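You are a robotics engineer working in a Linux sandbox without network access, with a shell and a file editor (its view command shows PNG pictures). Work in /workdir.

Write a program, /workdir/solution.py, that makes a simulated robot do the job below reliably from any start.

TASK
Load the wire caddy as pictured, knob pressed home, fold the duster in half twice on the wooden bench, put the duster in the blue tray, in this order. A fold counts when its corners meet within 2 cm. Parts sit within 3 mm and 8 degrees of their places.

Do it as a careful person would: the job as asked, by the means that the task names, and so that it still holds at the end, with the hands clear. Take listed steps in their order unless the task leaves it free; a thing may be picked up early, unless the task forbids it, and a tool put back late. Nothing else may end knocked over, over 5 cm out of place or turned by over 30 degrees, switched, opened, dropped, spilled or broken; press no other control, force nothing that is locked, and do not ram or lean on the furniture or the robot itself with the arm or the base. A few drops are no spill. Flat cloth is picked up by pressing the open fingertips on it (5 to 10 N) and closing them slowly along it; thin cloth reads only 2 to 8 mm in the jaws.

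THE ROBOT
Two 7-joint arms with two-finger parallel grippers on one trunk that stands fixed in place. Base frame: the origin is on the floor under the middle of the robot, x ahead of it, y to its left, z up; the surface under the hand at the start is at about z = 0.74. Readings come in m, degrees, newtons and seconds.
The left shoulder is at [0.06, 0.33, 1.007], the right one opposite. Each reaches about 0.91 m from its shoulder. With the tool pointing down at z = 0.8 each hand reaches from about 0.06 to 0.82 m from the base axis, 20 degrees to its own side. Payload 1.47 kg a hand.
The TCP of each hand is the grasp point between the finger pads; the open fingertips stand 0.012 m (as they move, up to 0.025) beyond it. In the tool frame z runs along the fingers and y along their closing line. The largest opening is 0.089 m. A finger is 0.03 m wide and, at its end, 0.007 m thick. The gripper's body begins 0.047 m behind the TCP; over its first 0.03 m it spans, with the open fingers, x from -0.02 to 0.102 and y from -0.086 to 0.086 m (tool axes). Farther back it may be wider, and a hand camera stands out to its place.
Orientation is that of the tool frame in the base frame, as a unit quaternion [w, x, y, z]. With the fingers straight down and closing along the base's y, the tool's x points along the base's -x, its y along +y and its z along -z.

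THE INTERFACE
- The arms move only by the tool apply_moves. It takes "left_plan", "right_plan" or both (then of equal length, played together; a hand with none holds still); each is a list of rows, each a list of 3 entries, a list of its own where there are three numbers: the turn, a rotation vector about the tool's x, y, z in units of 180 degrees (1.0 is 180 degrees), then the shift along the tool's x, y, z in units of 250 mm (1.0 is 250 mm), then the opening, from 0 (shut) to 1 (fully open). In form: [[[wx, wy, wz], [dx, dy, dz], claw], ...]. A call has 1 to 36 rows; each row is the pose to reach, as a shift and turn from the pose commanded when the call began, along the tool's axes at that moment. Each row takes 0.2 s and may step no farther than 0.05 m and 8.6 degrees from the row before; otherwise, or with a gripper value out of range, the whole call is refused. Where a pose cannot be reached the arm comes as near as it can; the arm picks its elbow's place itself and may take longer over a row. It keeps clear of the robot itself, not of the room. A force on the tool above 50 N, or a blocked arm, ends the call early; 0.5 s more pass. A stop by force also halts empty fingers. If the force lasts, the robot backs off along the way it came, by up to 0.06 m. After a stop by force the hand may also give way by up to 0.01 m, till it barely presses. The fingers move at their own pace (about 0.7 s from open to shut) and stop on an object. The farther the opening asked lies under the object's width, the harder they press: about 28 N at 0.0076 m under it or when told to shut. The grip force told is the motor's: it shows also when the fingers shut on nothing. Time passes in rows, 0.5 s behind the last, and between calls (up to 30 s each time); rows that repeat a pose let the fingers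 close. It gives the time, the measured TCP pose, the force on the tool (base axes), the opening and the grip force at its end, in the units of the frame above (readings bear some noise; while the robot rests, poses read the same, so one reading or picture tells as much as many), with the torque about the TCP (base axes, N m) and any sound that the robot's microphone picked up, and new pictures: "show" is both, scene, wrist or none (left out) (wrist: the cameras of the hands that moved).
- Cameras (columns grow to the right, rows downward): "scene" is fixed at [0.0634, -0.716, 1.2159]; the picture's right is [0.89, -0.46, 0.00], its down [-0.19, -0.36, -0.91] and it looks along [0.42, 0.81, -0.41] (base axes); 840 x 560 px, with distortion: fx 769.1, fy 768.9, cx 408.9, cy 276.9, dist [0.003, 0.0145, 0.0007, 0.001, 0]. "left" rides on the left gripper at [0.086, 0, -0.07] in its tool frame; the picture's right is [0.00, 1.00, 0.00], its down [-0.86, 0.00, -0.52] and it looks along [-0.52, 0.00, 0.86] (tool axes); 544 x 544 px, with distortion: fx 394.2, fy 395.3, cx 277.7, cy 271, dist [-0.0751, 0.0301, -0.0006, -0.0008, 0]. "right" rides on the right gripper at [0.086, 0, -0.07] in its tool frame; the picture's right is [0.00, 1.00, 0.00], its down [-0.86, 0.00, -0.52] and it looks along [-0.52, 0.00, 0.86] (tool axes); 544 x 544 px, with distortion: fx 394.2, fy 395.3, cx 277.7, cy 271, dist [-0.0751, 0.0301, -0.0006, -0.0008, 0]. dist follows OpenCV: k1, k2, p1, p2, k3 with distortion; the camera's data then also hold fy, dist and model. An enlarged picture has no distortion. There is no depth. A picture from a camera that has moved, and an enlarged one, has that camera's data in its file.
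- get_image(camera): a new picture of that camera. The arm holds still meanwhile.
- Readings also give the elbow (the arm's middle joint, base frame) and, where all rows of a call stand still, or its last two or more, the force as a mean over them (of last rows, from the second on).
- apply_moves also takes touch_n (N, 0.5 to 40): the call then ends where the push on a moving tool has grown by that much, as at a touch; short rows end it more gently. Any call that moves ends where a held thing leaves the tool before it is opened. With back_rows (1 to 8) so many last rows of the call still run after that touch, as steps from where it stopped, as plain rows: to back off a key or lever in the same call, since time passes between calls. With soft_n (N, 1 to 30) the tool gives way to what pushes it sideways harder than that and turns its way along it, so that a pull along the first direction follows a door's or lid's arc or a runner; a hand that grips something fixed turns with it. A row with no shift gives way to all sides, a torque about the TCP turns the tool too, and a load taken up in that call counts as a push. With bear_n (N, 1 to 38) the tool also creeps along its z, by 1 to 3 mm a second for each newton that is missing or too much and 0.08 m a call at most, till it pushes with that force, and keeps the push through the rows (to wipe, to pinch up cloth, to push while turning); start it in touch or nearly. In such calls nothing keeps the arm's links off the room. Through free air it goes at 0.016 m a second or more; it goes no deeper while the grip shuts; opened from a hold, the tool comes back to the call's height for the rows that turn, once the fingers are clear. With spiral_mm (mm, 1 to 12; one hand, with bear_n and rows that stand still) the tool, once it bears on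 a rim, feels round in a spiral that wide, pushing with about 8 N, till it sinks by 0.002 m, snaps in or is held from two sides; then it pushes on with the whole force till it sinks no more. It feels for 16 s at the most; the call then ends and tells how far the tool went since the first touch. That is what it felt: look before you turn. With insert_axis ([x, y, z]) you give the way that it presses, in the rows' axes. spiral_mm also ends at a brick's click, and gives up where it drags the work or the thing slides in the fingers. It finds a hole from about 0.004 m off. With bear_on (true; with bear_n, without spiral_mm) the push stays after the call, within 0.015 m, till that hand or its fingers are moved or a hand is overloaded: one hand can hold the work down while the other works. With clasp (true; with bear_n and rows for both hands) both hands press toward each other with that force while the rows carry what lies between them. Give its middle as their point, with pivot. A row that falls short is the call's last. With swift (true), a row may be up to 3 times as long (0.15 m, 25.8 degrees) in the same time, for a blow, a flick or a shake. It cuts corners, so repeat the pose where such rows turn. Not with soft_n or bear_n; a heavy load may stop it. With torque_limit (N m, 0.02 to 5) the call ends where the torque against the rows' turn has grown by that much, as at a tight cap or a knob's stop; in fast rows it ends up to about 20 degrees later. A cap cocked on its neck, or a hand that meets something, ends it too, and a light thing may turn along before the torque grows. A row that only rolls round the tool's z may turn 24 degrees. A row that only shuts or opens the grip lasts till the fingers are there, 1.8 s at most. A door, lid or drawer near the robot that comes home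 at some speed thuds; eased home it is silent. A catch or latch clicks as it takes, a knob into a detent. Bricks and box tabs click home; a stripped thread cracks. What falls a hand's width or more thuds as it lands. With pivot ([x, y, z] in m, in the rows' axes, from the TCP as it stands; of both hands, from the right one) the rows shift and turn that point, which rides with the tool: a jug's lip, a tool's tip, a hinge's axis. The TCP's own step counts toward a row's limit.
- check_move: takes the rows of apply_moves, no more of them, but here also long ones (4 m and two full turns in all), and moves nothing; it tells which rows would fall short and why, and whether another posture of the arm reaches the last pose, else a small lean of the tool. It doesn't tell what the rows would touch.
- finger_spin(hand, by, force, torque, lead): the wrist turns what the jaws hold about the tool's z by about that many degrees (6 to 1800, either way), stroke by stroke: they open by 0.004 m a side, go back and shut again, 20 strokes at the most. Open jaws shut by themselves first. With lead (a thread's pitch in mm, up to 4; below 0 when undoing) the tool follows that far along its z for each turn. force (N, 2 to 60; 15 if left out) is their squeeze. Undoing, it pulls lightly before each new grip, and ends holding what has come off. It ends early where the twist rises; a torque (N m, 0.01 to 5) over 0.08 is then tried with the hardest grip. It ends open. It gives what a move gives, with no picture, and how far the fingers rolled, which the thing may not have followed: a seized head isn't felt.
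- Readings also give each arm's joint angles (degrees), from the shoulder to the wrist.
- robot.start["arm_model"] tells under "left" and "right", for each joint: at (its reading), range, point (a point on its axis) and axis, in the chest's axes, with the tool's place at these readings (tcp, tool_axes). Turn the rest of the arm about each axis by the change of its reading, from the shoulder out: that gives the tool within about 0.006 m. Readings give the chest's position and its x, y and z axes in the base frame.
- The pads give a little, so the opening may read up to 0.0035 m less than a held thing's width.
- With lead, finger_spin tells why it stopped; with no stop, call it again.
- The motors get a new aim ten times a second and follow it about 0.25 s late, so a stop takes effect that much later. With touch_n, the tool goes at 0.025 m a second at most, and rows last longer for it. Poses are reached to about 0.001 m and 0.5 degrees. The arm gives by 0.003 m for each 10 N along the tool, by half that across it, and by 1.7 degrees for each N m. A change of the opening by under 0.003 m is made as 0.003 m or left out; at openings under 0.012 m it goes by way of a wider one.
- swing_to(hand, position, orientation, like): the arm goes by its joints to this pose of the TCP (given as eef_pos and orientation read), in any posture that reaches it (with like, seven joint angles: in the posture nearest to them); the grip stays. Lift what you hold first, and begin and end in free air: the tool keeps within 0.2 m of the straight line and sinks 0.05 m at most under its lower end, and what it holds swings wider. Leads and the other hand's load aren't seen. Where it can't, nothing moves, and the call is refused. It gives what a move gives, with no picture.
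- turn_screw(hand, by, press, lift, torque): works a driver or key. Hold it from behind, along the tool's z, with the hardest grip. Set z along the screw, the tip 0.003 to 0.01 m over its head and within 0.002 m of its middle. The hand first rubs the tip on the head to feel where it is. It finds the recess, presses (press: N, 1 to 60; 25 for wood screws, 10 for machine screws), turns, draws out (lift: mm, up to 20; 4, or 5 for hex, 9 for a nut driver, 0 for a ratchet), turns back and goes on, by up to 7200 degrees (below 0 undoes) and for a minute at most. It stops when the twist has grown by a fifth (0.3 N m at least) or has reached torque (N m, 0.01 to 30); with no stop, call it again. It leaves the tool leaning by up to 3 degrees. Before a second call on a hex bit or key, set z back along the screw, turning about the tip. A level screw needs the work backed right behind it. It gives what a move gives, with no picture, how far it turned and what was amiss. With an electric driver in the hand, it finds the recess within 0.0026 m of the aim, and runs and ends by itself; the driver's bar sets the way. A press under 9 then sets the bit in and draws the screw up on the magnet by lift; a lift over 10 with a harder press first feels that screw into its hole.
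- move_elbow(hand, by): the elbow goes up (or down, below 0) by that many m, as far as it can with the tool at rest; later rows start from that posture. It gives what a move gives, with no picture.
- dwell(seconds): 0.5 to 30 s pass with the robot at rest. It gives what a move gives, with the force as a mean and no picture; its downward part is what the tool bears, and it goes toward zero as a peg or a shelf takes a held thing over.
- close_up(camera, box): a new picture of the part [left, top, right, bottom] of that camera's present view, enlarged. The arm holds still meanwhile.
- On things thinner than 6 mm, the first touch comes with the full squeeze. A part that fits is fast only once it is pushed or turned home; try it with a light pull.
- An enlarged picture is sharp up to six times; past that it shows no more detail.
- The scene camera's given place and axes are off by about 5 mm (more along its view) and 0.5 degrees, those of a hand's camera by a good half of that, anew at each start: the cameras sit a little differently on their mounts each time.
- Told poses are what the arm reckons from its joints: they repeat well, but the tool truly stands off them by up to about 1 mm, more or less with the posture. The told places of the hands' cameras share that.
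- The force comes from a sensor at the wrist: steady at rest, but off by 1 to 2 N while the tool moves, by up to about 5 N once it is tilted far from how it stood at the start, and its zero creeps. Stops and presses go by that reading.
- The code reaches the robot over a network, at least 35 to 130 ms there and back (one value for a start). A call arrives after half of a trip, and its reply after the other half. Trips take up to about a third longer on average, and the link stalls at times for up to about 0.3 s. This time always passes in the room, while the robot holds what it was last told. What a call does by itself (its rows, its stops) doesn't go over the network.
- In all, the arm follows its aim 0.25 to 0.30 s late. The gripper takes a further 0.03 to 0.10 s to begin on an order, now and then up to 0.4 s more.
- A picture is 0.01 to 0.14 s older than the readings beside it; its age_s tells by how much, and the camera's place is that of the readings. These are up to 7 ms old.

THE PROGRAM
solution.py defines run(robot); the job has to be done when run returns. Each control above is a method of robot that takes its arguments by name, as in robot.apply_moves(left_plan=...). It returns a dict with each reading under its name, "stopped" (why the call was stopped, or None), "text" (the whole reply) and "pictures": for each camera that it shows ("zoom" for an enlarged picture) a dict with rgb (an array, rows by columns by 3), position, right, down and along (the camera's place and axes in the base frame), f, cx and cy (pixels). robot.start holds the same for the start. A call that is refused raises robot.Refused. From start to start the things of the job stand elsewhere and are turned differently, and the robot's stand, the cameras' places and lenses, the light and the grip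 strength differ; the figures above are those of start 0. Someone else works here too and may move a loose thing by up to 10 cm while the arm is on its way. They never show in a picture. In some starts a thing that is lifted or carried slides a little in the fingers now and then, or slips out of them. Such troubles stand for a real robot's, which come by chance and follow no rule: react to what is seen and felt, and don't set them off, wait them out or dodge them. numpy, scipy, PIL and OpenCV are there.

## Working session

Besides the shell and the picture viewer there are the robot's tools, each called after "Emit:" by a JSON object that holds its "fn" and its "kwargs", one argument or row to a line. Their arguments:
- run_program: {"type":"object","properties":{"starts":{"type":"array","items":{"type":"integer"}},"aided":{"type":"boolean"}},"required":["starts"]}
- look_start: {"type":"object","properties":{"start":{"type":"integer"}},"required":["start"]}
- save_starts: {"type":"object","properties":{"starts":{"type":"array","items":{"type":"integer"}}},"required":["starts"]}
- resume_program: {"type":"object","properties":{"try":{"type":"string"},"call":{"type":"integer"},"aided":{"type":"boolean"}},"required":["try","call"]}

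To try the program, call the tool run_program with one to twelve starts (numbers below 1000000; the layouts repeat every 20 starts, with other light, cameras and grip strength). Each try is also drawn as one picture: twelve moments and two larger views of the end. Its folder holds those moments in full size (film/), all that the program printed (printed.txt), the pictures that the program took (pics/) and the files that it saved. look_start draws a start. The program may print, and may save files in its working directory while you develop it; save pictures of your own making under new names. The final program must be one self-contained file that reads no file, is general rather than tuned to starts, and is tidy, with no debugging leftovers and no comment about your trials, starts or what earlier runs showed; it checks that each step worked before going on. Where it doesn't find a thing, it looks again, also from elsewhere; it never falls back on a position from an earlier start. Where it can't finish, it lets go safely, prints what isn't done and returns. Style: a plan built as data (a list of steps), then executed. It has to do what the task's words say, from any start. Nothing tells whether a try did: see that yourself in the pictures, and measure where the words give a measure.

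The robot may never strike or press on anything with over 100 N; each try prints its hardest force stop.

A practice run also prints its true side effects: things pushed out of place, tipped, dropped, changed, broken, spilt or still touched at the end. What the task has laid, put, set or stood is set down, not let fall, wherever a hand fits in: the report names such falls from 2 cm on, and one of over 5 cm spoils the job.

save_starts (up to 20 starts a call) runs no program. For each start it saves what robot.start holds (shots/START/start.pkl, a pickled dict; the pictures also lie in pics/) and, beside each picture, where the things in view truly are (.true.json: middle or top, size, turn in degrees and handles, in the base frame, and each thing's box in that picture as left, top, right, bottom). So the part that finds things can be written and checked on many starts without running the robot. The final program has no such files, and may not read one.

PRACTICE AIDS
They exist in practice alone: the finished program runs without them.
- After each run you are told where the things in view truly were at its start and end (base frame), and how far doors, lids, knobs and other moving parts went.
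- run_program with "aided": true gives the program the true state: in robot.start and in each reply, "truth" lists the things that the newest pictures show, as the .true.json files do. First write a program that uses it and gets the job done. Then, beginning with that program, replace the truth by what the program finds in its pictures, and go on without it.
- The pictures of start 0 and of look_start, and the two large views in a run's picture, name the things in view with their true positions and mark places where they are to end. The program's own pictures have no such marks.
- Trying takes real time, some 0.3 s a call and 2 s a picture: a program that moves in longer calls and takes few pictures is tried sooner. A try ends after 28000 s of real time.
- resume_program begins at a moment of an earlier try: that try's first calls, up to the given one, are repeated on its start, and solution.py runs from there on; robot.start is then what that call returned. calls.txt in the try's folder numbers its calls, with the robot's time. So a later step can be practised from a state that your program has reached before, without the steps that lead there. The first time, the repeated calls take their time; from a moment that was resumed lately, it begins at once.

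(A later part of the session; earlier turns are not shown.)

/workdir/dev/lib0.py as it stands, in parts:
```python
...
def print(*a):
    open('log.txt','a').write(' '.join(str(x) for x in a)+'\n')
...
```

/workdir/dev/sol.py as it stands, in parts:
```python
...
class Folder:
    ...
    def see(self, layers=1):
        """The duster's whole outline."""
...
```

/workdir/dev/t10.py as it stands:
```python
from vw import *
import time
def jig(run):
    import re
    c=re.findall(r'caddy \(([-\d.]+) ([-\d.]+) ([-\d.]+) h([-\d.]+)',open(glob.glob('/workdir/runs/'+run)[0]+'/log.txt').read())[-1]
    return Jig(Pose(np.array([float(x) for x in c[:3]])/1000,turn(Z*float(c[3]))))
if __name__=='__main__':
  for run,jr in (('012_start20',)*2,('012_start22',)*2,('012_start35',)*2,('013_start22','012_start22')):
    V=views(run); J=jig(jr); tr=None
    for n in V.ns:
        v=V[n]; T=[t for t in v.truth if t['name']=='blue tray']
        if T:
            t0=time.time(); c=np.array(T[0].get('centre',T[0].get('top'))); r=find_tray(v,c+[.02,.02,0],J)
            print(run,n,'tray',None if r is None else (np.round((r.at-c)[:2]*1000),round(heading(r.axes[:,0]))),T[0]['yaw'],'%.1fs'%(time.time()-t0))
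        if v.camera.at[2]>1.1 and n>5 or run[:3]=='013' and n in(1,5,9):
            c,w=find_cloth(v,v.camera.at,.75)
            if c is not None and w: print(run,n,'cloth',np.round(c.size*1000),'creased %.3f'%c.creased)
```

```bash
cd /workdir/dev; cat src/50_caddy.py
```

```text
# ---------------------------------------------------------------- loading the caddy

LOADER = "left"
TRAVEL_Z = 0.890
FINGER_ROOM = 0.014
HOVER = 0.055
PRESS_HOME = 34
STEEPEST = 65
ASKEW = 13
BENCH_LOOKOUTS = [(0.51, 0.37), (0.55, 0.15), (0.50, 0.58), (0.62, 0.37)]


def hand_boxes(width):
    """The fingers, the gripper's body and the wrist behind it, as boxes in the tool frame."""
    span = 0.042 + width / 2
    return finger_boxes(width) + [((-0.02, -span, -0.077), (0.102, span, -0.047)),
                                  ((-0.05, -0.075, -0.25), (0.115, 0.075, -0.077))]


class Loader:
    """Puts the parts on the caddy with one hand."""

    def __init__(self, rig):
        self.rig, self.jig = rig, None
        self.places, self.sightings = {}, {name: [] for name in PARTS}
        self.loaded = set()
        self.cloth = np.zeros((0, 3))

    # ---- looking

    def look(self):
        return self.rig.look(LOADER, board=self.jig and self.jig.board)

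    def look_from_above(self, xy, distance=0.42, yaw=-90):
        self.rig.opening[LOADER] = FULL_WIDTH
        self.rig.move(LOADER, *self.rig.way_over(LOADER, camera_over(point(xy, BOARD_Z), distance, yaw, 8), TRAVEL_Z))
        return self.look()

    def find_jig(self):
        for xy in BENCH_LOOKOUTS:
            view = self.look_from_above(xy, 0.48)
            caddy = find_caddy(view, xy)
            if caddy is not None:
                self.jig = Jig(caddy)
                self.survey(self.look_from_above(self.jig.board.at - X * 0.02))
                self.measure_caddy()
                return
        raise Setback("the caddy is not in sight")

    def post_axes(self):
        """The hand's axes at the posts: it closes across the caddy, its camera toward +y."""
        angle = heading(self.jig.caddy.axes[:, 0])
        return tool_axes(-90 + wrap(2 * (angle + 90)) / 2)

    def measure_caddy(self):
        """Fits the caddy from close by, in the posture in which the hand will load it."""
        self.rig.travel(LOADER, Pose(self.jig.on_post(0, POST_TOPS[0] + 0.035), self.post_axes()), TRAVEL_Z)
        view = self.rig.look(LOADER)
        seed = slide_onto_edges(view, caddy_shape, self.jig.caddy, 0.006)[1]
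        caddy = fit_shape([view], caddy_shape, seed, [0.004, 0.004, 0.0015], LEVEL + [1.5])
        if rate(view, caddy_shape, caddy) < 0.4:
            raise Setback("the caddy is not where it was seen")
        self.jig = Jig(caddy)

    def note(self, name, view, middle, half):
        """Looks for the part round a point, and notes its pose if the view shows it."""
        pose = PARTS[name].find(view, middle, half, self.jig, self.sightings[name][-2:])
        if pose is not None:
            self.places[name] = pose
            self.sightings[name].append((view, pose))
        return pose

    def survey(self, view):
        """Notes where the view shows the loose parts and the duster."""
        for name in PARTS:
            if name not in self.loaded:
                self.note(name, view, self.jig.board.at, 0.36)
        plan = Map(view, self.jig.board.at, 0.36, BENCH_Z + 0.012, 0.004)
        self.cloth = plan.points[cv2.morphologyEx(np.uint8(plan.of(painted(view, "duster")) > 0.5),
                                                  cv2.MORPH_OPEN, plan.disc(0.004)) > 0]
        for name, pose in self.places.items():
            self.cloth = self.cloth[length(self.cloth - pose.at) > 0.036 * (name == "yellow reel")]

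    def locate(self, name):
        """Where the part is, looking over the board and round it if that is not known."""
        for offset, yaw in (((-0.02, 0), -90), ((-0.02, -0.17), -90), ((-0.02, 0.17), -90), ((0.08, 0), -180)):
            if name in self.places:
                break
            self.survey(self.look_from_above(self.jig.board.at[:2] + offset, yaw=yaw))
        if name not in self.places:
            raise Setback(f"the {name} is not in sight")
        return self.places[name]

    # ---- choosing grips

    def fixtures(self, but=None):
        """Points on the rigid things that stand up from the bench, and on the space of the leaflet behind them."""
        back = self.jig.caddy.at[0] + 0.06
        leaflet = [[back + 0.36 * z, self.jig.caddy.at[1] - y, BENCH_Z + z]
                   for y in np.arange(0, 0.5, 0.02) for z in np.arange(0, 0.27, 0.02)]
        parts = [pose.out(PARTS[name].cloud) for name, pose in self.places.items() if name != but]
        return np.concatenate([self.jig.posts, self.jig.edge, leaflet] + parts)

    def obstacles(self, but):
        return np.concatenate([self.fixtures(but), self.cloth])

    def clearance(self, hand, width, obstacles):
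        """The least room round the hand, or how far it would go into something."""
        boxes = hand_boxes(width)
        near = hand.into(obstacles[length(obstacles - hand.at) < 0.26])
        room = min(box_distance(near, low, high).min(initial=1) for low, high in boxes)
        tip, gap = tip_reach(width - FINGER_ROOM), width / 2
        low_points = [[x, s * y, tip] for x in (-FINGER_HALF, 0, FINGER_HALF) for s in (1, -1)
                      for y in (gap - FINGER_ROOM / 2, gap + 0.009)]
        low_points = hand.out(np.concatenate([low_points] + [box_corners(*box) for box in boxes[4:]]))
        above = (low_points[:, 2] - self.jig.floor(low_points, 0.0015)).min()
        return room if above > 0.001 else min(room, above - 0.002)

    def grips(self, name, pose):
        """Hand poses that could take the part, each with a cost."""
        part = PARTS[name]
        reach = tip_reach(part.width)
        if pose.tilt > 50:
            yaw = heading(-pose.axes[:, 2]) if pose.tilt < 150 else -90
            ends = (yaw,) if name == "knob" else (yaw, yaw + 180)
            below = part.radius if pose.tilt < 150 else part.height / 2
            for axes in (turn(Z * end) @ turn(Y * -dip) @ DOWN for end in ends for dip in (15, 0)):
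                for depth in (0.55 * below, 0.3 * below):
                    for offset in (0.004, 0, 0.008, -0.004, -0.008):
                        yield (Pose(pose.at + axes @ [offset, 0, depth - reach], axes),
                               0.3 * abs(offset - 0.004) - 0.6 * depth - 0.004 * abs(axes[2, 0]))
            return
        lean = lean_of(pose.axes[:, 2]) * (pose.tilt > 5)
        yaws = heading(pose.axes[:, 0]) + np.array([0, 180]) if name == "top bar" else range(-90, -450, -15)
        stances = [(tool_axes(yaw, lean), 0) for yaw in yaws]
        if pose.tilt > 12:
            stances += [(tool_axes(heading(lean) + way + skew), 0.004 + 0.001 * (way < 0))
                        for way in (90, -90) for skew in (0, 8, -8)]
        for axes, cost in stances:
            for lift in (0.0035, 0.006, 0.009):
                for offset in (0, 0.0035, -0.0035, 0.007, -0.007):
                    hand = Pose(pose.at + axes @ [offset, 0, part.height / 2 - lift - reach], axes)
                    yield hand, cost + 0.4 * abs(offset) + 0.6 * lift + abs(wrist_yaw(LOADER, hand) + 90) * 1e-5

    def best_grip(self, name, pose):
        obstacles, width = self.obstacles(name), PARTS[name].width + FINGER_ROOM
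        grips = [(hand, cost + 0.05 * (not wrist_free(LOADER, hand))
                  + max(strain(LOADER, hand), strain(LOADER, along_fingers(hand, -HOVER))))
                 for hand, cost in self.grips(name, pose)]
        best, best_merit = None, -np.inf
        for hand, cost in sorted(grips, key=lambda grip: grip[1]):
            if 0.006 - cost > best_merit:
                room = self.clearance(hand, width, obstacles)
                merit = min(room, 0.006) + 3 * min(room, 0) - cost
                if merit > best_merit:
                    best, best_merit = hand, merit
        return best

    # ---- taking and putting down

    def take(self, name):
        """Grips the part and lifts it. Gives its pose in the tool frame."""
        part, rig = PARTS[name], self.rig
        rig.opening[LOADER] = FULL_WIDTH
        grip = self.best_grip(name, self.locate(name))
        for _ in range(4):
            hover = along_fingers(grip, -HOVER)
            close = rig.is_at(LOADER, hover, 0.03)
            rig.travel(LOADER, hover, 0 if close else TRAVEL_Z)
            pose = self.note(name, self.look(), self.places.pop(name).at, 0.13)
            if pose is None:
                raise Setback(f"the {name} is no longer where it was")
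            grip = self.best_grip(name, pose)
            if rig.is_at(LOADER, along_fingers(grip, -HOVER), 0.021):
                break
        rig.opening[LOADER] = part.width + FINGER_ROOM
        rig.move(LOADER, along_fingers(grip, -0.8 * HOVER), along_fingers(grip, -part.height - 0.008), step=0.015)
        rig.move(LOADER, grip, step=0.005, touch_n=5)
        del self.places[name]
        if not rig.is_at(LOADER, grip, 0.005):
            raise Setback(f"the fingers met something beside the {name}")
        rig.fingers({LOADER: [part.width + 0.006, part.width, part.width - 0.006] + [part.width - 0.011] * 2})
        if not self.holds(name):
            raise Setback(f"the fingers did not close on the {name}")
        held, self.sightings[name] = rig.pose(LOADER).inverse() * pose, []
        rig.move(LOADER, rig.pose(LOADER).moved(Z * 0.015), rig.pose(LOADER).at_height(TRAVEL_Z), step=0.02)
        return Pose(held.at * [1, 0, 1], held.axes)

    def holds(self, name):
        return -0.0065 < self.rig.width(LOADER) - PARTS[name].width < 0.0025

    def measure_hold(self, name, held):
        """Where the part now sits between the fingers."""
        part = PARTS[name]
        if not self.holds(name):
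            raise Setback(f"the {name} slipped out of the fingers")
        view = self.rig.look(LOADER, holding=True)
        shifts = np.arange(-0.012, 0.0121, 0.001)
        seeds = [view.tool * Pose(held.at + [x, 0, z], turn(Y * angle) @ held.axes)
                 for angle in (0, -7, 7, -15, 15) for x in shifts for z in shifts[::2]]
        seeds = sorted(seeds, key=lambda seed: -rate(view, part.shape, seed))[:4] + [view.tool * held]
        poses = [fit_shape([view], part.shape, seed, [0.003, 0.0006, 0.003], [1.5, 5, 1.5], view.tool.axes,
                           (8, 6, 4, 3, 3)) for seed in seeds]
        best = max(poses, key=lambda pose: rate(view, part.shape, pose))
        if not part.shows(view, best):
            raise Setback(f"the {name} does not show between the fingers")
        return view.tool.inverse() * best

    def hand_for(self, name, held, at, axes):
        """The hand pose, nearest to these axes, that brings the held part upright to a point."""
        axes = turn(-lean_of(axes @ held.axes[:, 2])) @ axes
        if name == "top bar":
            skew = heading(axes @ held.axes[:, 0]) - heading(self.jig.caddy.axes[:, 0])
            axes = turn(Z * -wrap(2 * skew) / 2) @ axes
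        return Pose(at - axes @ held.at, axes)

    def let_go(self, width):
        self.rig.fingers({LOADER: [min(FULL_WIDTH, width + extra) for extra in (-0.002, 0.002, 0.006, FINGER_ROOM)]})
        hand = self.rig.pose(LOADER)
        clear = along_fingers(hand, -0.03)
        self.rig.move(LOADER, clear, clear.at_height(max(TRAVEL_Z, clear.at[2])), step=0.025)

    def set_down(self, name, held):
        """Stands the held part on a free piece of the board, as upright as the hand can."""
        part, rig, obstacles = PARTS[name], self.rig, self.obstacles(name)
        slant = np.degrees(np.arctan2(held.axes[0, 2], -held.axes[2, 2]))
        slant = STEEPEST if abs(slant) > 50 else max(slant, -20)
        choices = []
        for spot in (self.jig.board.out([x, y, 0]) for x in np.arange(-0.09, 0.091, 0.03)
                     for y in np.arange(-0.01, 0.111, 0.03)):
            for yaw in (-90, -270, -135, -225, -180) if abs(slant) > 10 else (-90,):
                axes = turn(Z * yaw) @ turn(Y * slant) @ DOWN
                points = held.out(part.cloud) @ axes.T
                hand = Pose(point(spot - axes @ held.at, BOARD_Z - points[:, 2].min()), axes)
                free = length(obstacles[:, None, :2] - (hand.at + points)[::5, :2]).min()
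                room = self.clearance(hand.moved(Z * 0.006), part.width + FINGER_ROOM, obstacles)
                choices.append((min(free, 0.035) + 3 * min(room, 0.015) - 0.05 * length(spot - self.jig.board.at), hand))
        choices = [hand for _, hand in sorted(choices, key=lambda choice: -choice[0])[:12]]
        hand = next((hand for hand in choices if rig.reaches(LOADER, *rig.way_over(LOADER, hand, TRAVEL_Z))), choices[0])
        rig.move(LOADER, *rig.way_over(LOADER, hand.moved(Z * 0.022), TRAVEL_Z))
        rig.move(LOADER, hand.moved(Z * -0.004), step=0.004, touch_n=3)
        if self.holds(name):
            self.places[name] = Pose(point(rig.pose(LOADER).out(held.at), BOARD_Z + part.height / 2))
        self.let_go(part.width)

    # ---- threading on

    def lower_onto(self, name, held, seat, post_top):
        """Slides the held part down its post. True if it has come to its seat, or for the knob onto the tip."""
        rig, part = self.rig, PARTS[name]
        goal = self.hand_for(name, held, seat, self.post_axes())
        rise = post_top + part.height / 2 - seat[2]
        rig.move(LOADER, goal.moved(Z * (rise + 0.006)), step=0.015)
        rest, rig.sounds = rig.force(LOADER), ""
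        for _ in range(5):
            if not self.holds(name):
                raise Setback(f"the {name} slipped out of the fingers")
            rig.move(LOADER, rig.pose(LOADER).at_height(goal.at[2] - 0.002), step=0.005, touch_n=7)
            left = rig.pose(LOADER).at[2] - goal.at[2]
            if left < (rise - 0.002 if name == "knob" else 0.004):
                return True
            push = (rig.force(LOADER) - rest) * [1, 1, 0]
            if length(push) > 1.5 and left < rise - 0.001:
                rig.move(LOADER, rig.pose(LOADER).moved(push * 0.00015 + unit(push) * 0.0003))
            else:
                rig.fingers({LOADER: [rig.opening[LOADER]] * 2}, bear_n=9, spiral_mm=4)
        rig.move(LOADER, rig.pose(LOADER).at_height(goal.at[2] + rise + 0.015), step=0.01)
        return False

    def put_on(self, name, held, post, seat):
        """Carries the held part to its post and leaves it there. False if it had to be set down again."""
        part = PARTS[name]
        post_top = self.jig.on_post(post, POST_TOPS[post])[2]
        over = point(seat, self.jig.on_post(0, POST_TOPS[0])[2] + 0.022 + part.height / 2)
        self.rig.travel(LOADER, self.hand_for(name, held, over, self.post_axes()), TRAVEL_Z)
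        for _ in range(3):
            held = self.measure_hold(name, held)
            if held.tilt < 180 - ASKEW:
                break
            if self.lower_onto(name, held, seat, post_top):
                self.let_go(part.width)
                return True
        self.set_down(name, held)
        return False

    def rise_over(self, name, seat):
        """How high over its seat the hand's camera shows the part, which has to be on its post."""
        part = PARTS[name]
        self.rig.opening[LOADER] = FULL_WIDTH
        self.rig.travel(LOADER, Pose(point(seat, TRAVEL_Z), self.post_axes()), TRAVEL_Z)
        view = self.look()
        poses = [fit_shape([view], part.shape, Pose(seat + Z * rise, self.jig.caddy.axes), [0.001, 0.001, 0.002], [2, 2, 1])
                 for rise in (0, 0.003, 0.006, 0.009)]
        best = max(poses, key=lambda pose: rate(view, part.shape, pose))
        if not part.shows(view, best) or length((best.at - seat)[:2]) > 0.0035:
            raise Setback(f"the {name} is not on its post")
        self.places[name] = best
        return best.at[2] - seat[2]

    def load(self, name, post, height):
        """Puts the part on a post, its underside at a height over the caddy's deck."""
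        seat = self.jig.on_post(post, CADDY_DECK + height + PARTS[name].height / 2)
        for _ in range(4):
            held = self.take(name)
            if held.tilt < 180 - ASKEW:
                self.set_down(name, held)
            elif self.put_on(name, held, post, seat):
                break
        if self.rise_over(name, seat) > (0.012 if name == "knob" else 0.0045):
            raise Setback(f"the {name} has not gone down to its seat")
        self.loaded.add(name)

    def press_knob(self):
        """Presses the knob down onto the bar with the shut fingers, till it is heard to snap or seen to be home."""
        rig = self.rig
        seat = self.jig.on_post(0, CADDY_DECK + 2 * REEL_HEIGHT + Bar.height + KNOB_HEIGHT / 2)
        home = Pose(seat + Z * (KNOB_HEIGHT / 2 + tip_reach(0)), self.post_axes())
        rig.opening[LOADER] = 0
        rig.travel(LOADER, home.moved(Z * 0.02), TRAVEL_Z + 0.01)
        for depth in (0.016, 0.020):
            rig.move(LOADER, home.moved(Z * -depth), step=0.003, touch_n=PRESS_HOME)
            rig.move(LOADER, home.moved(Z * (0.02 + depth)), step=0.02)
            snapped = "snap" in rig.sounds or "click" in rig.sounds
            if snapped:
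                break
        if self.rise_over("knob", seat) > (0.005 if snapped else 0.002):
            raise Setback("the knob is not home")

    def recover(self):
        """After a setback: puts down what the hand still holds and lifts the hand clear."""
        rig = self.rig
        if rig.width(LOADER) > rig.opening[LOADER] + 0.004:
            rig.move(LOADER, *rig.way_over(LOADER, Pose(point(self.jig.board.at, 0.83), self.post_axes()), TRAVEL_Z))
            rig.move(LOADER, rig.pose(LOADER).at_height(BOARD_Z + 0.024), step=0.005, touch_n=3)
        self.let_go(rig.width(LOADER))
```

```bash
cd /workdir/dev; awk '/STEP duster spread/{f=1} f' /workdir/runs/016_start70/log.txt | cut -c1-220 | head -70; echo; awk '/STEP duster folded twice/{f=1} f' /workdir/runs/016_start69/log.txt | cut -c1-220 | head -40
```

```text
 240.2 === STEP duster spread flat real 637
 243.3    mv l <328.6 468.9 1019.8 y-150 l-0.2,-0.3> F[0.0, 0.7, 0.4] w88.9  
 245.0    mv r <343.5 -245.2 1095.8 y-180 l-0.2,-21.6> F[0.2, -0.6, 0.2] w88.9  
 245.0   V32 right TRUE [[397, 146, 743], [443, 68, 743], [548, 46, 746], [481, 271, 769]] 0.46 0.804
 245.0 find_tray [0.3996, -0.2451] -> (381.6 -251.1 744.0 h2.0 l0.0,0.0)
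 247.7    mv r <329.4 -469.6 1019.4 y170 l0.4,0.5> F[-0.2, 0.1, 0.3] w88.9  
 250.4    mv l <362.4 61.7 1093.3 y180 l0.4,-21.1> F[0.4, 1.2, -0.2] w88.9  
 250.4      OFF left <361.9 62.4 1096.2 y-180 l0.0,-21.2> [10.7 -31.3 30.4 126.7 1.8 64.6 38.9] 
 250.4   V33 left TRUE [[397, 146, 743], [443, 68, 743], [548, 46, 746], [481, 271, 769]] 0.46 0.804
 250.4 see -> Cloth (470.6 150.8 0.0 h16.5 l0.0,0.0) size [187. 245.] sides [ 98. 147. 216. 175.] area 0.0332 cr 0.087
 250.4 is_block Cloth (470.6 150.8 0.0 h16.5 l0.0,0.0) size [187. 245.] sides [ 98. 147. 216. 175.] area 0.0332 cr 0.087 [0.269 0.269] -> False
 250.4 corner_grip right -> [<552.8 70.4 770.9 y75 l1.0,3.9> [-0.9671, 0.2545, 0.0] 0.024]
 250.4 corner_grip left -> None
 250.4 corner_grip left -> [<553.1 71.3 770.9 y67 l1.6,3.7> [-0.9214, 0.3887, 0.0] 0.024]
 255.7    mv l <552.4 71.1 831.1 y67 l1.5,3.5> F[0.0, 0.7, 0.2] w40.2  
 255.7   V34 left TRUE [[397, 146, 743], [443, 68, 743], [548, 46, 746], [481, 271, 769]] 0.46 0.804
 255.7 shows_in V34 -> True
 257.0    mv l <554.4 70.8 796.7 y67 l1.2,3.8> F[0.0, 0.4, 0.3] w40.6  
 258.8    mv l <552.3 71.4 770.5 y67 l1.7,3.7> F[0.4, 0.6, 0.2] w40.6 {'touch_n': 7} 
 258.8 come_down -> None
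 266.5    fg l <538.6 77.0 767.5 y67 l1.6,3.4> F[1.5, -0.2, 6.7] w5.9 {'bear_n': 7} 
 266.5 pinch -> None
 268.9    mv l <484.2 -46.3 768.2 y67 l1.7,3.7> F[-0.7, 1.3, 4.5] w4.3  
 268.9      OFF left <486.6 -47.3 771.5 y67 l1.6,3.4> [23.6 38 20.4 99.8 -15.1 48.8 -61.9] 
 270.9    fg l <484.2 -46.6 768.1 y67 l1.7,3.6> F[0.5, 0.8, 0.5] w36.3  
 273.4    mv l <487.0 -46.9 897.9 y67 l1.7,3.6> F[0.2, 0.6, 0.2] w36.3  
 273.4 drag -> True
 277.3    mv l <362.2 61.5 1096.1 y180 l0.1,-21.2> F[0.3, 0.9, 0.0] w88.9  
 277.3   V35 left TRUE [[416, 142, 743], [435, 62, 743], [485, -74, 745], [569, 175, 753]] 0.47 0.793
 277.3 see -> Cloth (465.7 63.1 0.0 h-9.7 l0.0,0.0) size [174. 266.] sides [151.  63. 240. 165.] area 0.0346 cr 0.075
 277.3 is_block Cloth (465.7 63.1 0.0 h-9.7 l0.0,0.0) size [174. 266.] sides [151.  63. 240. 165.] area 0.0346 cr 0.075 [0.269 0.269] -> False
 277.3 corner_grip right -> [<490.2 -50.2 770.9 y62 l1.9,3.5> [-0.8849, 0.4659, 0.0] 0.024]
 277.3 corner_grip left -> None
 277.3 corner_grip right -> [<490.2 -50.2 770.9 y62 l1.9,3.5> [-0.8849, 0.4659, 0.0] 0.024]
 281.2    mv l <330.7 469.1 1020.3 y-150 l0.1,0.0> F[0.5, 0.6, 0.4] w88.9  
 285.7    mv r <489.8 -49.3 832.2 y62 l2.1,3.4> F[0.4, 0.2, 0.0] w40.2  
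 285.7   V36 right TRUE [[416, 142, 743], [435, 62, 743], [485, -74, 745], [569, 175, 753]] 0.47 0.793
 285.7 shows_in V36 -> True
 286.9    mv r <490.0 -50.1 795.7 y62 l1.8,3.7> F[0.2, 0.0, 0.2] w40.2  
 288.6    mv r <489.6 -50.4 770.4 y62 l1.5,3.3> F[0.3, -0.2, 0.4] w40.2 {'touch_n': 7} 
 288.6 come_down -> None
 296.2    fg r <477.3 -41.9 767.7 y62 l1.9,3.1> F[1.2, -1.1, 6.2] w6.2 {'bear_n': 7} 
 296.2 pinch -> None
 297.5    mv r <487.1 -45.6 768.3 y62 l1.7,3.4> F[0.4, -0.1, 2.4] w6.2  
 297.5      OFF right <490.3 -45.1 771.7 y62 l1.9,3.1> [22.9 27.1 10.1 116.6 -2.1 38.7 151.6] 
 299.1    fg r <486.6 -45.4 767.2 y62 l1.7,3.4> F[0.5, -0.6, 1.3] w35.9  
 301.5    mv r <489.9 -47.1 899.9 y62 l1.7,3.3> F[-0.1, 0.0, 0.1] w35.9  
 301.5 drag -> True
 305.4    mv r <329.7 -470.5 1020.3 y170 l0.1,0.2> F[0.1, 0.1, 0.2] w35.9  
 308.8    mv l <362.1 64.6 1096.7 y180 l-0.3,-21.2> F[0.3, 0.7, 0.2] w88.9  
 308.8   V37 left TRUE [[416, 142, 743], [435, 62, 743], [487, -73, 745], [569, 176, 752]] 0.47 0.793
 308.8 see -> Cloth (466.9 63.1 0.0 h-9.2 l0.0,0.0) size [177. 264.] sides [152.  64. 232. 163.] area 0.0347 cr 0.075
 308.8 is_block Cloth (466.9 63.1 0.0 h-9.2 l0.0,0.0) size [177. 264.] sides [152.  64. 232. 163.] area 0.0347 cr 0.075 [0.269 0.269] -> False
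 308.8 corner_grip right -> [<493.2 -49.2 770.9 y62 l1.9,3.5> [-0.8828, 0.4698, 0.0] 0.024]
 308.8 corner_grip left -> None
 308.8 corner_grip right -> [<493.2 -49.2 770.9 y62 l1.9,3.5> [-0.8828, 0.4698, 0.0] 0.024]
 312.7    mv l <328.9 468.3 1021.8 y-150 l0.3,0.3> F[0.2, 0.8, 0.2] w88.9  
 316.8    mv r <493.7 -49.1 831.4 y62 l1.9,3.3> F[0.3, 0.2, 0.6] w40.2  
 316.8   V38 right TRUE [[416, 142, 743], [435, 62, 743], [487, -73, 745], [569, 176, 752]] 0.47 0.793
 316.8 shows_in V38 -> True
 318.0    mv r <493.6 -49.7 796.2 y62 l1.5,3.5> F[0.2, 0.0, 0.3] w40.2  
 319.9    mv r <492.8 -49.1 770.6 y62 l2.2,3.7> F[0.2, -0.1, 0.1] w40.2 {'touch_n': 7} 
 319.9 come_down -> None
 323.1    fg r <480.0 -40.4 767.5 y62 l2.1,3.4> F[1.5, -0.9, 6.5] w4.3 {'bear_n': 7} 
 323.1 pinch -> None
 324.3    mv r <487.2 -44.6 768.3 y62 l2.2,3.7> F[0.0, 0.5, 2.1] w4.3  
 324.3      OFF right <490.1 -44.6 771.5 y62 l2.1,3.4> [22.3 27.3 10.7 116.3 -1.8 38.9 151.6] 
 326.0    fg r <487.0 -44.5 767.3 y62 l2.2,3.7> F[0.3, -0.5, 1.3] w35.5  
 328.4    mv r <490.4 -46.2 899.9 y62 l2.2,3.6> F[0.1, -0.3, 0.4] w35.5  
 328.4 drag -> True

 320.7 === STEP duster folded twice real 894
 324.0    mv r <328.8 -470.5 1020.7 y170 l0.0,0.0> F[1.2, 0.7, -0.4] w36.4  
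 327.1    mv l <409.4 -32.4 1096.7 y-180 l-0.3,-21.6> F[-0.4, 0.1, -0.8] w88.9  
 327.1   V42 left TRUE [[341, 102, 746], [340, -166, 743], [336, -160, 750], [342, 100, 751]] 0.49 0.759
 327.1 see 2 -> Cloth (403.3 -30.1 0.0 h-1.0 l0.0,0.0) size [140. 274.] sides [134. 138. 271. 271.] area 0.0368 cr 0.000
 327.1 is_block Cloth (403.3 -30.1 0.0 h-1.0 l0.0,0.0) size [140. 274.] sides [134. 138. 271. 271.] area 0.0368 cr 0.000 [0.138 0.27] -> True
 330.5    mv l <392.8 100.6 829.5 y179 l-10.4,0.5> F[0.2, 0.0, -0.7] w42.0  
 330.5   V43 left TRUE [[341, 102, 746], [340, -166, 743], [336, -160, 750], [342, 100, 751]] 0.49 0.759
 330.5 shows_in V43 -> True
 331.8    mv l <393.3 99.4 793.4 y179 l-10.7,-0.0> F[0.0, -0.1, -0.5] w42.0  
 333.5    mv l <393.4 99.5 768.1 y180 l-10.8,0.4> F[-0.1, -0.1, -0.6] w42.0 {'touch_n': 12} 
 333.5 come_down -> None
 342.5    fg l <393.8 91.3 768.9 y179 l-27.9,0.4> F[0.0, 0.1, 0.7] w6.3  
 342.5 scoop -> None
 346.4    mv l <390.3 -103.9 839.2 y179 l9.8,-0.3> F[0.2, 0.2, -1.0] w5.9  
 346.4   V44 left TRUE [[339, -92, 817], [340, -165, 743], [335, -159, 750], [347, -91, 835]] 0.28 0.845
 346.4 edge_shift [0.3896, -0.1666, 0.0] -0.0015
 349.8    mv l <389.0 -138.7 785.6 y179 l21.9,-0.3> F[0.2, 0.2, -0.6] w4.9  
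 351.4    fg l <389.0 -138.5 785.4 y179 l21.9,-0.3> F[0.0, 0.3, -0.4] w35.7  
 353.7    mv l <388.7 -157.9 900.2 y179 l21.9,-0.3> F[0.4, 0.1, -0.9] w35.7  
 353.7 fold_over -> None
 353.7 fold_twice -> None
 353.7 === STEP duster in the tray real 1016
 355.8    mv l <348.3 -30.0 1097.0 y180 l-0.2,-21.3> F[-0.1, -0.4, -0.1] w88.9  
 355.8   V45 left TRUE [[337, -132, 760], [340, -165, 743], [336, -159, 748], [338, -159, 759]] 0.27 0.793
 355.8 see 3 -> Cloth (400.2 -91.1 0.0 h0.0 l0.0,0.0) size [140. 148.] sides [138. 137. 138. 146.] area 0.0195 cr 0.037
 355.8 is_block Cloth (400.2 -91.1 0.0 h0.0 l0.0,0.0) size [140. 148.] sides [138. 137. 138. 146.] area 0.0195 cr 0.037 [0.135 0.137] -> False
 355.8 !! put_in_tray SETBACK the second fold is not even
 355.8 !! FAILED Undone('the second fold is not even')
 355.8 === STEP duster folded twice real 1020
 355.8   V46 left TRUE [[337, -132, 760], [340, -165, 743], [336, -159, 748], [338, -159, 759]] 0.27 0.793
 355.8 see 2 -> Cloth (399.7 -91.6 0.0 h0.0 l0.0,0.0) size [141. 149.] sides [140. 138. 140. 147.] area 0.0200 cr 0.038
 355.8 is_block Cloth (399.7 -91.6 0.0 h0.0 l0.0,0.0) size [141. 149.] sides [140. 138. 140. 147.] area 0.0200 cr 0.038 [0.138 0.27] -> False
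 355.8 !! fold_twice SETBACK the first fold is not even
 355.8 !! FAILED Undone('the first fold is not even')
 355.8 === STEP duster folded once real 1023
 355.8   V47 left TRUE [[337, -132, 760], [340, -165, 743], [336, -159, 748], [338, -159, 759]] 0.27 0.793
 355.8 see -> Cloth (399.9 -92.6 0.0 h-0.3 l0.0,0.0) size [143. 151.] sides [142. 139. 141. 149.] area 0.0204 cr 0.038
 355.8 is_block Cloth (399.9 -92.6 0.0 h-0.3 l0.0,0.0) size [143. 151.] sides [142. 139. 141. 149.] area 0.0204 cr 0.038 [0.269 0.269] -> False
 355.8 !! fold_once SETBACK the duster does not lie flat
```

```bash
cd /workdir/dev; for s in 62 67 68 69 71 73 74 75 76 77 79; do echo "## $s"; awk '/STEP duster folded twice/{f=1} f' /workdir/runs/016_start$s/log.txt | grep -E "touch_n|fg" | head -2 | cut -c1-200; done; python3 pk.py '016_start70' 'STEP duster spread' 18
```

```text
## 62
 337.1    mv l <446.1 232.8 768.3 y-179 l-10.9,-0.2> F[-0.1, -0.1, 1.3] w42.0 {'touch_n': 12} 
 341.1    fg l <446.5 225.1 769.2 y-180 l-28.0,-0.3> F[0.1, -0.2, 0.8] w8.4  
## 67
 401.2    mv l <478.0 237.4 768.6 y179 l-10.4,0.1> F[-0.2, 0.1, 0.4] w41.9 {'touch_n': 12} 
 405.2    fg l <476.8 229.2 769.0 y179 l-27.9,0.0> F[0.0, 0.0, 0.0] w8.5  
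## 68
 441.0    mv l <402.2 240.0 769.0 y180 l-10.7,0.3> F[0.1, -0.2, 0.2] w42.0 {'touch_n': 12} 
 449.9    fg l <403.2 232.5 768.4 y179 l-27.9,0.0> F[0.5, -0.9, 1.3] w6.9  
## 69
 333.5    mv l <393.4 99.5 768.1 y180 l-10.8,0.4> F[-0.1, -0.1, -0.6] w42.0 {'touch_n': 12} 
 342.5    fg l <393.8 91.3 768.9 y179 l-27.9,0.4> F[0.0, 0.1, 0.7] w6.3  
## 71
 428.1    mv l <446.7 98.3 768.9 y179 l-10.4,0.2> F[1.0, -0.6, 0.2] w42.2 {'touch_n': 12} 
 433.0    fg l <445.5 91.3 768.1 y179 l-28.5,0.5> F[1.7, -1.0, 1.7] w8.5  
## 73
 296.6    mv l <390.9 186.9 769.0 y-179 l-10.7,-0.5> F[0.5, -0.3, -0.2] w42.0 {'touch_n': 12} 
 301.3    fg l <389.5 179.2 767.5 y-179 l-28.0,-0.8> F[1.5, -0.6, -0.6] w8.7  
## 74
 330.4    mv l <402.7 149.4 769.0 y179 l-10.6,0.1> F[0.5, 0.1, 0.7] w42.3 {'touch_n': 12} 
 334.6    fg l <402.2 141.0 769.0 y178 l-28.1,0.8> F[0.6, 0.2, 0.8] w8.7  
## 75
 322.1    mv l <340.3 95.5 768.8 y-180 l-10.8,0.1> F[-1.2, 0.6, 2.5] w42.0 {'touch_n': 12} 
 326.1    fg l <339.8 87.5 768.1 y-180 l-28.3,-0.4> F[-0.6, 0.4, 1.1] w8.7  
## 76
 326.5    mv l <342.9 83.2 768.8 y180 l-10.2,-0.2> F[0.5, -0.1, 0.6] w42.4 {'touch_n': 12} 
 330.5    fg l <343.1 75.5 768.2 y-180 l-28.4,-0.0> F[0.8, -0.4, 1.1] w10.8  
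## 77
 310.4    mv l <389.5 188.1 769.2 y-180 l-10.7,-0.1> F[-0.5, 0.5, 0.1] w41.6 {'touch_n': 12} 
 319.3    fg l <389.6 180.4 768.2 y-180 l-27.9,-0.0> F[-0.3, 0.8, 0.5] w7.2  
## 79
 365.1    mv l <444.3 243.9 768.8 y180 l-10.6,-0.1> F[0.5, 0.2, 0.5] w41.7 {'touch_n': 12} 
 369.9    fg l <443.0 237.3 767.9 y-180 l-28.1,-0.0> F[1.2, 0.2, 1.7] w8.6  
```

View /workdir/tmp/a.png

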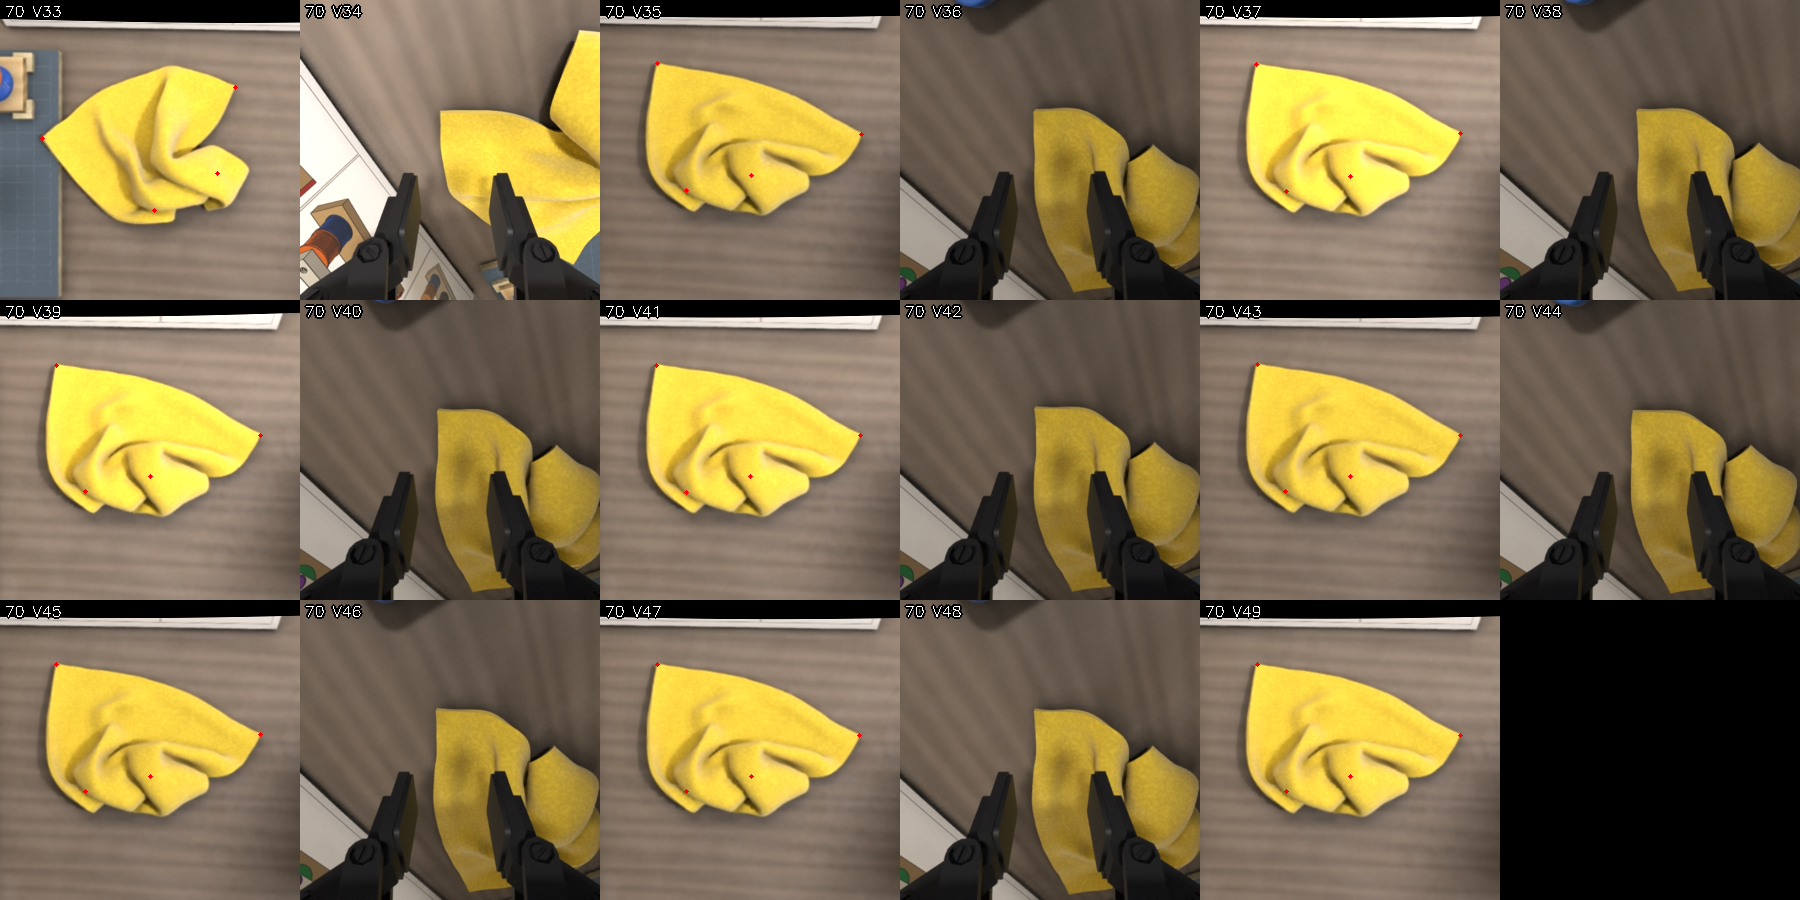

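```bash
cd /workdir/dev; cat > cs.py <<'E'
import sys,glob,re,numpy as np,ast
# corners at each see()
for d in sorted(sum((glob.glob('/workdir/runs/'+p) for p in sys.argv[1].split(',')),[])):
    L=open(d+'/log.txt').read().split('\n'); print('##',d[-7:]); last=None; n=0
    for l in L:
        m=re.search(r'TRUE (\[\[.*\]\])',l)
        if m: last=np.array(ast.literal_eval(m[1]))
        if ('is_block' in l and '-> True' in l and '0.269 0.269' not in l) :
            c=last; tag='H' if '0.138 0.27]' in l else 'Q'
            i=np.argmin(c[:,2]+(c[:,1]-c[:,1].min())*0.1)
            print('  ',tag,(c-[c[i,0],c[i,1],740]).tolist(),re.search(r'size.*cr \S+',l)[0])
E
python3 cs.py '016_start6[2789],016_start7[1345679]'
```

```text
## start62
   H [[-4, 268, 3], [0, 0, 3], [-3, 2, 12], [-2, 262, 9]] size [138. 273.] sides [134. 138. 272. 268.] area 0.0364 cr 0.000
   Q [[-2, 10, 27], [0, 0, 3], [-2, 2, 11], [-1, -3, 23]] size [139. 141.] sides [138. 138. 134. 140.] area 0.0189 cr 0.000
   Q [[-3, 7, 27], [0, 0, 7], [0, -5, 13], [-1, -6, 22]] size [135. 138.] sides [133. 134. 129. 136.] area 0.0177 cr 0.000
## start67
   H [[-2, 269, 3], [0, 0, 3], [-5, 6, 10], [1, 265, 9]] size [138. 272.] sides [135. 136. 271. 268.] area 0.0364 cr 0.000
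   Q [[-6, 12, 25], [0, 0, 3], [-4, 5, 8], [-2, -2, 19]] size [140. 141.] sides [137. 139. 132. 140.] area 0.0187 cr 0.000
   Q [[-7, 13, 27], [0, 0, 7], [-3, -1, 13], [-2, -3, 21]] size [136. 139.] sides [133. 135. 130. 138.] area 0.0178 cr 0.000
## start68
   H [[3, 267, 3], [22, 267, 21], [11, 6, 10], [0, 0, 5]] size [141. 278.] sides [137. 137. 277. 273.] area 0.0378 cr 0.000
## start69
   H [[1, 268, 6], [0, 0, 3], [-4, 6, 10], [2, 266, 11]] size [140. 274.] sides [134. 138. 271. 271.] area 0.0368 cr 0.000
## start71
   H [[6, 269, 3], [0, 0, 3], [-1, 3, 9], [4, 262, 11]] size [139. 272.] sides [136. 137. 271. 268.] area 0.0364 cr 0.000
   Q [[0, 10, 22], [0, 0, 3], [-1, 2, 9], [-1, -2, 18]] size [139. 140.] sides [137. 136. 134. 139.] area 0.0186 cr 0.000
   Q [[-7, -1, 25], [0, 0, 7], [-5, -12, 9], [-6, -14, 17]] size [134. 140.] sides [132. 133. 131. 139.] area 0.0179 cr 0.000
## start73
   H [[-6, 267, 6], [0, 0, 3], [-4, 4, 10], [-7, 264, 11]] size [139. 272.] sides [136. 137. 270. 268.] area 0.0363 cr 0.000
   Q [[-6, 12, 25], [0, 0, 3], [-3, 3, 9], [-4, -2, 20]] size [141. 141.] sides [136. 140. 134. 140.] area 0.0188 cr 0.000
   Q [[-4, 11, 28], [0, 0, 7], [1, -3, 12], [-1, -4, 22]] size [135. 138.] sides [132. 135. 130. 136.] area 0.0177 cr 0.000
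## start74
   H [[6, 267, 6], [0, 0, 7], [-2, 1, 12], [4, 262, 11]] size [139. 275.] sides [137. 137. 274. 269.] area 0.0368 cr 0.000
   Q [[-2, 9, 22], [0, 0, 4], [-2, 1, 9], [-2, -4, 22]] size [140. 143.] sides [138. 139. 135. 142.] area 0.0192 cr 0.000
   Q [[-4, 8, 25], [0, 0, 7], [0, -6, 13], [-1, -6, 25]] size [134. 138.] sides [132. 132. 130. 137.] area 0.0176 cr 0.000
## start75
   H [[-4, 266, 5], [0, 0, 3], [-4, 5, 8], [-6, 263, 11]] size [139. 272.] sides [138. 137. 271. 267.] area 0.0364 cr 0.000
   Q [[-4, 11, 25], [0, 0, 3], [-3, 4, 8], [-3, -2, 21]] size [138. 140.] sides [136. 137. 134. 139.] area 0.0186 cr 0.000
   Q [[-5, 11, 29], [0, 0, 7], [-1, 1, 13], [0, -2, 25]] size [135. 136.] sides [131. 134. 129. 135.] area 0.0174 cr 0.000
## start76
   H [[-5, 267, 3], [0, 0, 4], [-5, 5, 10], [-5, 264, 9]] size [138. 274.] sides [135. 137. 273. 269.] area 0.0365 cr 0.000
## start77
   H [[-3, 267, 6], [0, 0, 5], [-6, 3, 10], [-5, 261, 11]] size [140. 272.] sides [139. 138. 271. 267.] area 0.0366 cr 0.000
   Q [[-4, 8, 25], [0, 0, 4], [-6, 3, 8], [-5, -6, 20]] size [138. 143.] sides [135. 137. 135. 141.] area 0.0187 cr 0.004
   Q [[-2, 7, 24], [4, 11, 7], [0, 0, 8], [-1, -6, 14]] size [133. 141.] sides [131. 132. 133. 140.] area 0.0179 cr 0.000
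## start79
   H [[1, 269, 3], [0, 0, 3], [-4, 4, 9], [-2, 263, 11]] size [139. 274.] sides [138. 136. 273. 268.] area 0.0367 cr 0.000
   Q [[-1, 8, 23], [0, 0, 3], [-3, 3, 8], [-2, -5, 19]] size [137. 142.] sides [137. 135. 134. 141.] area 0.0187 cr 0.000
   Q [[0, 6, 26], [0, 0, 7], [0, 2, 13], [-1, -7, 22]] size [133. 138.] sides [131. 132. 129. 137.] area 0.0174 cr 0.000
```

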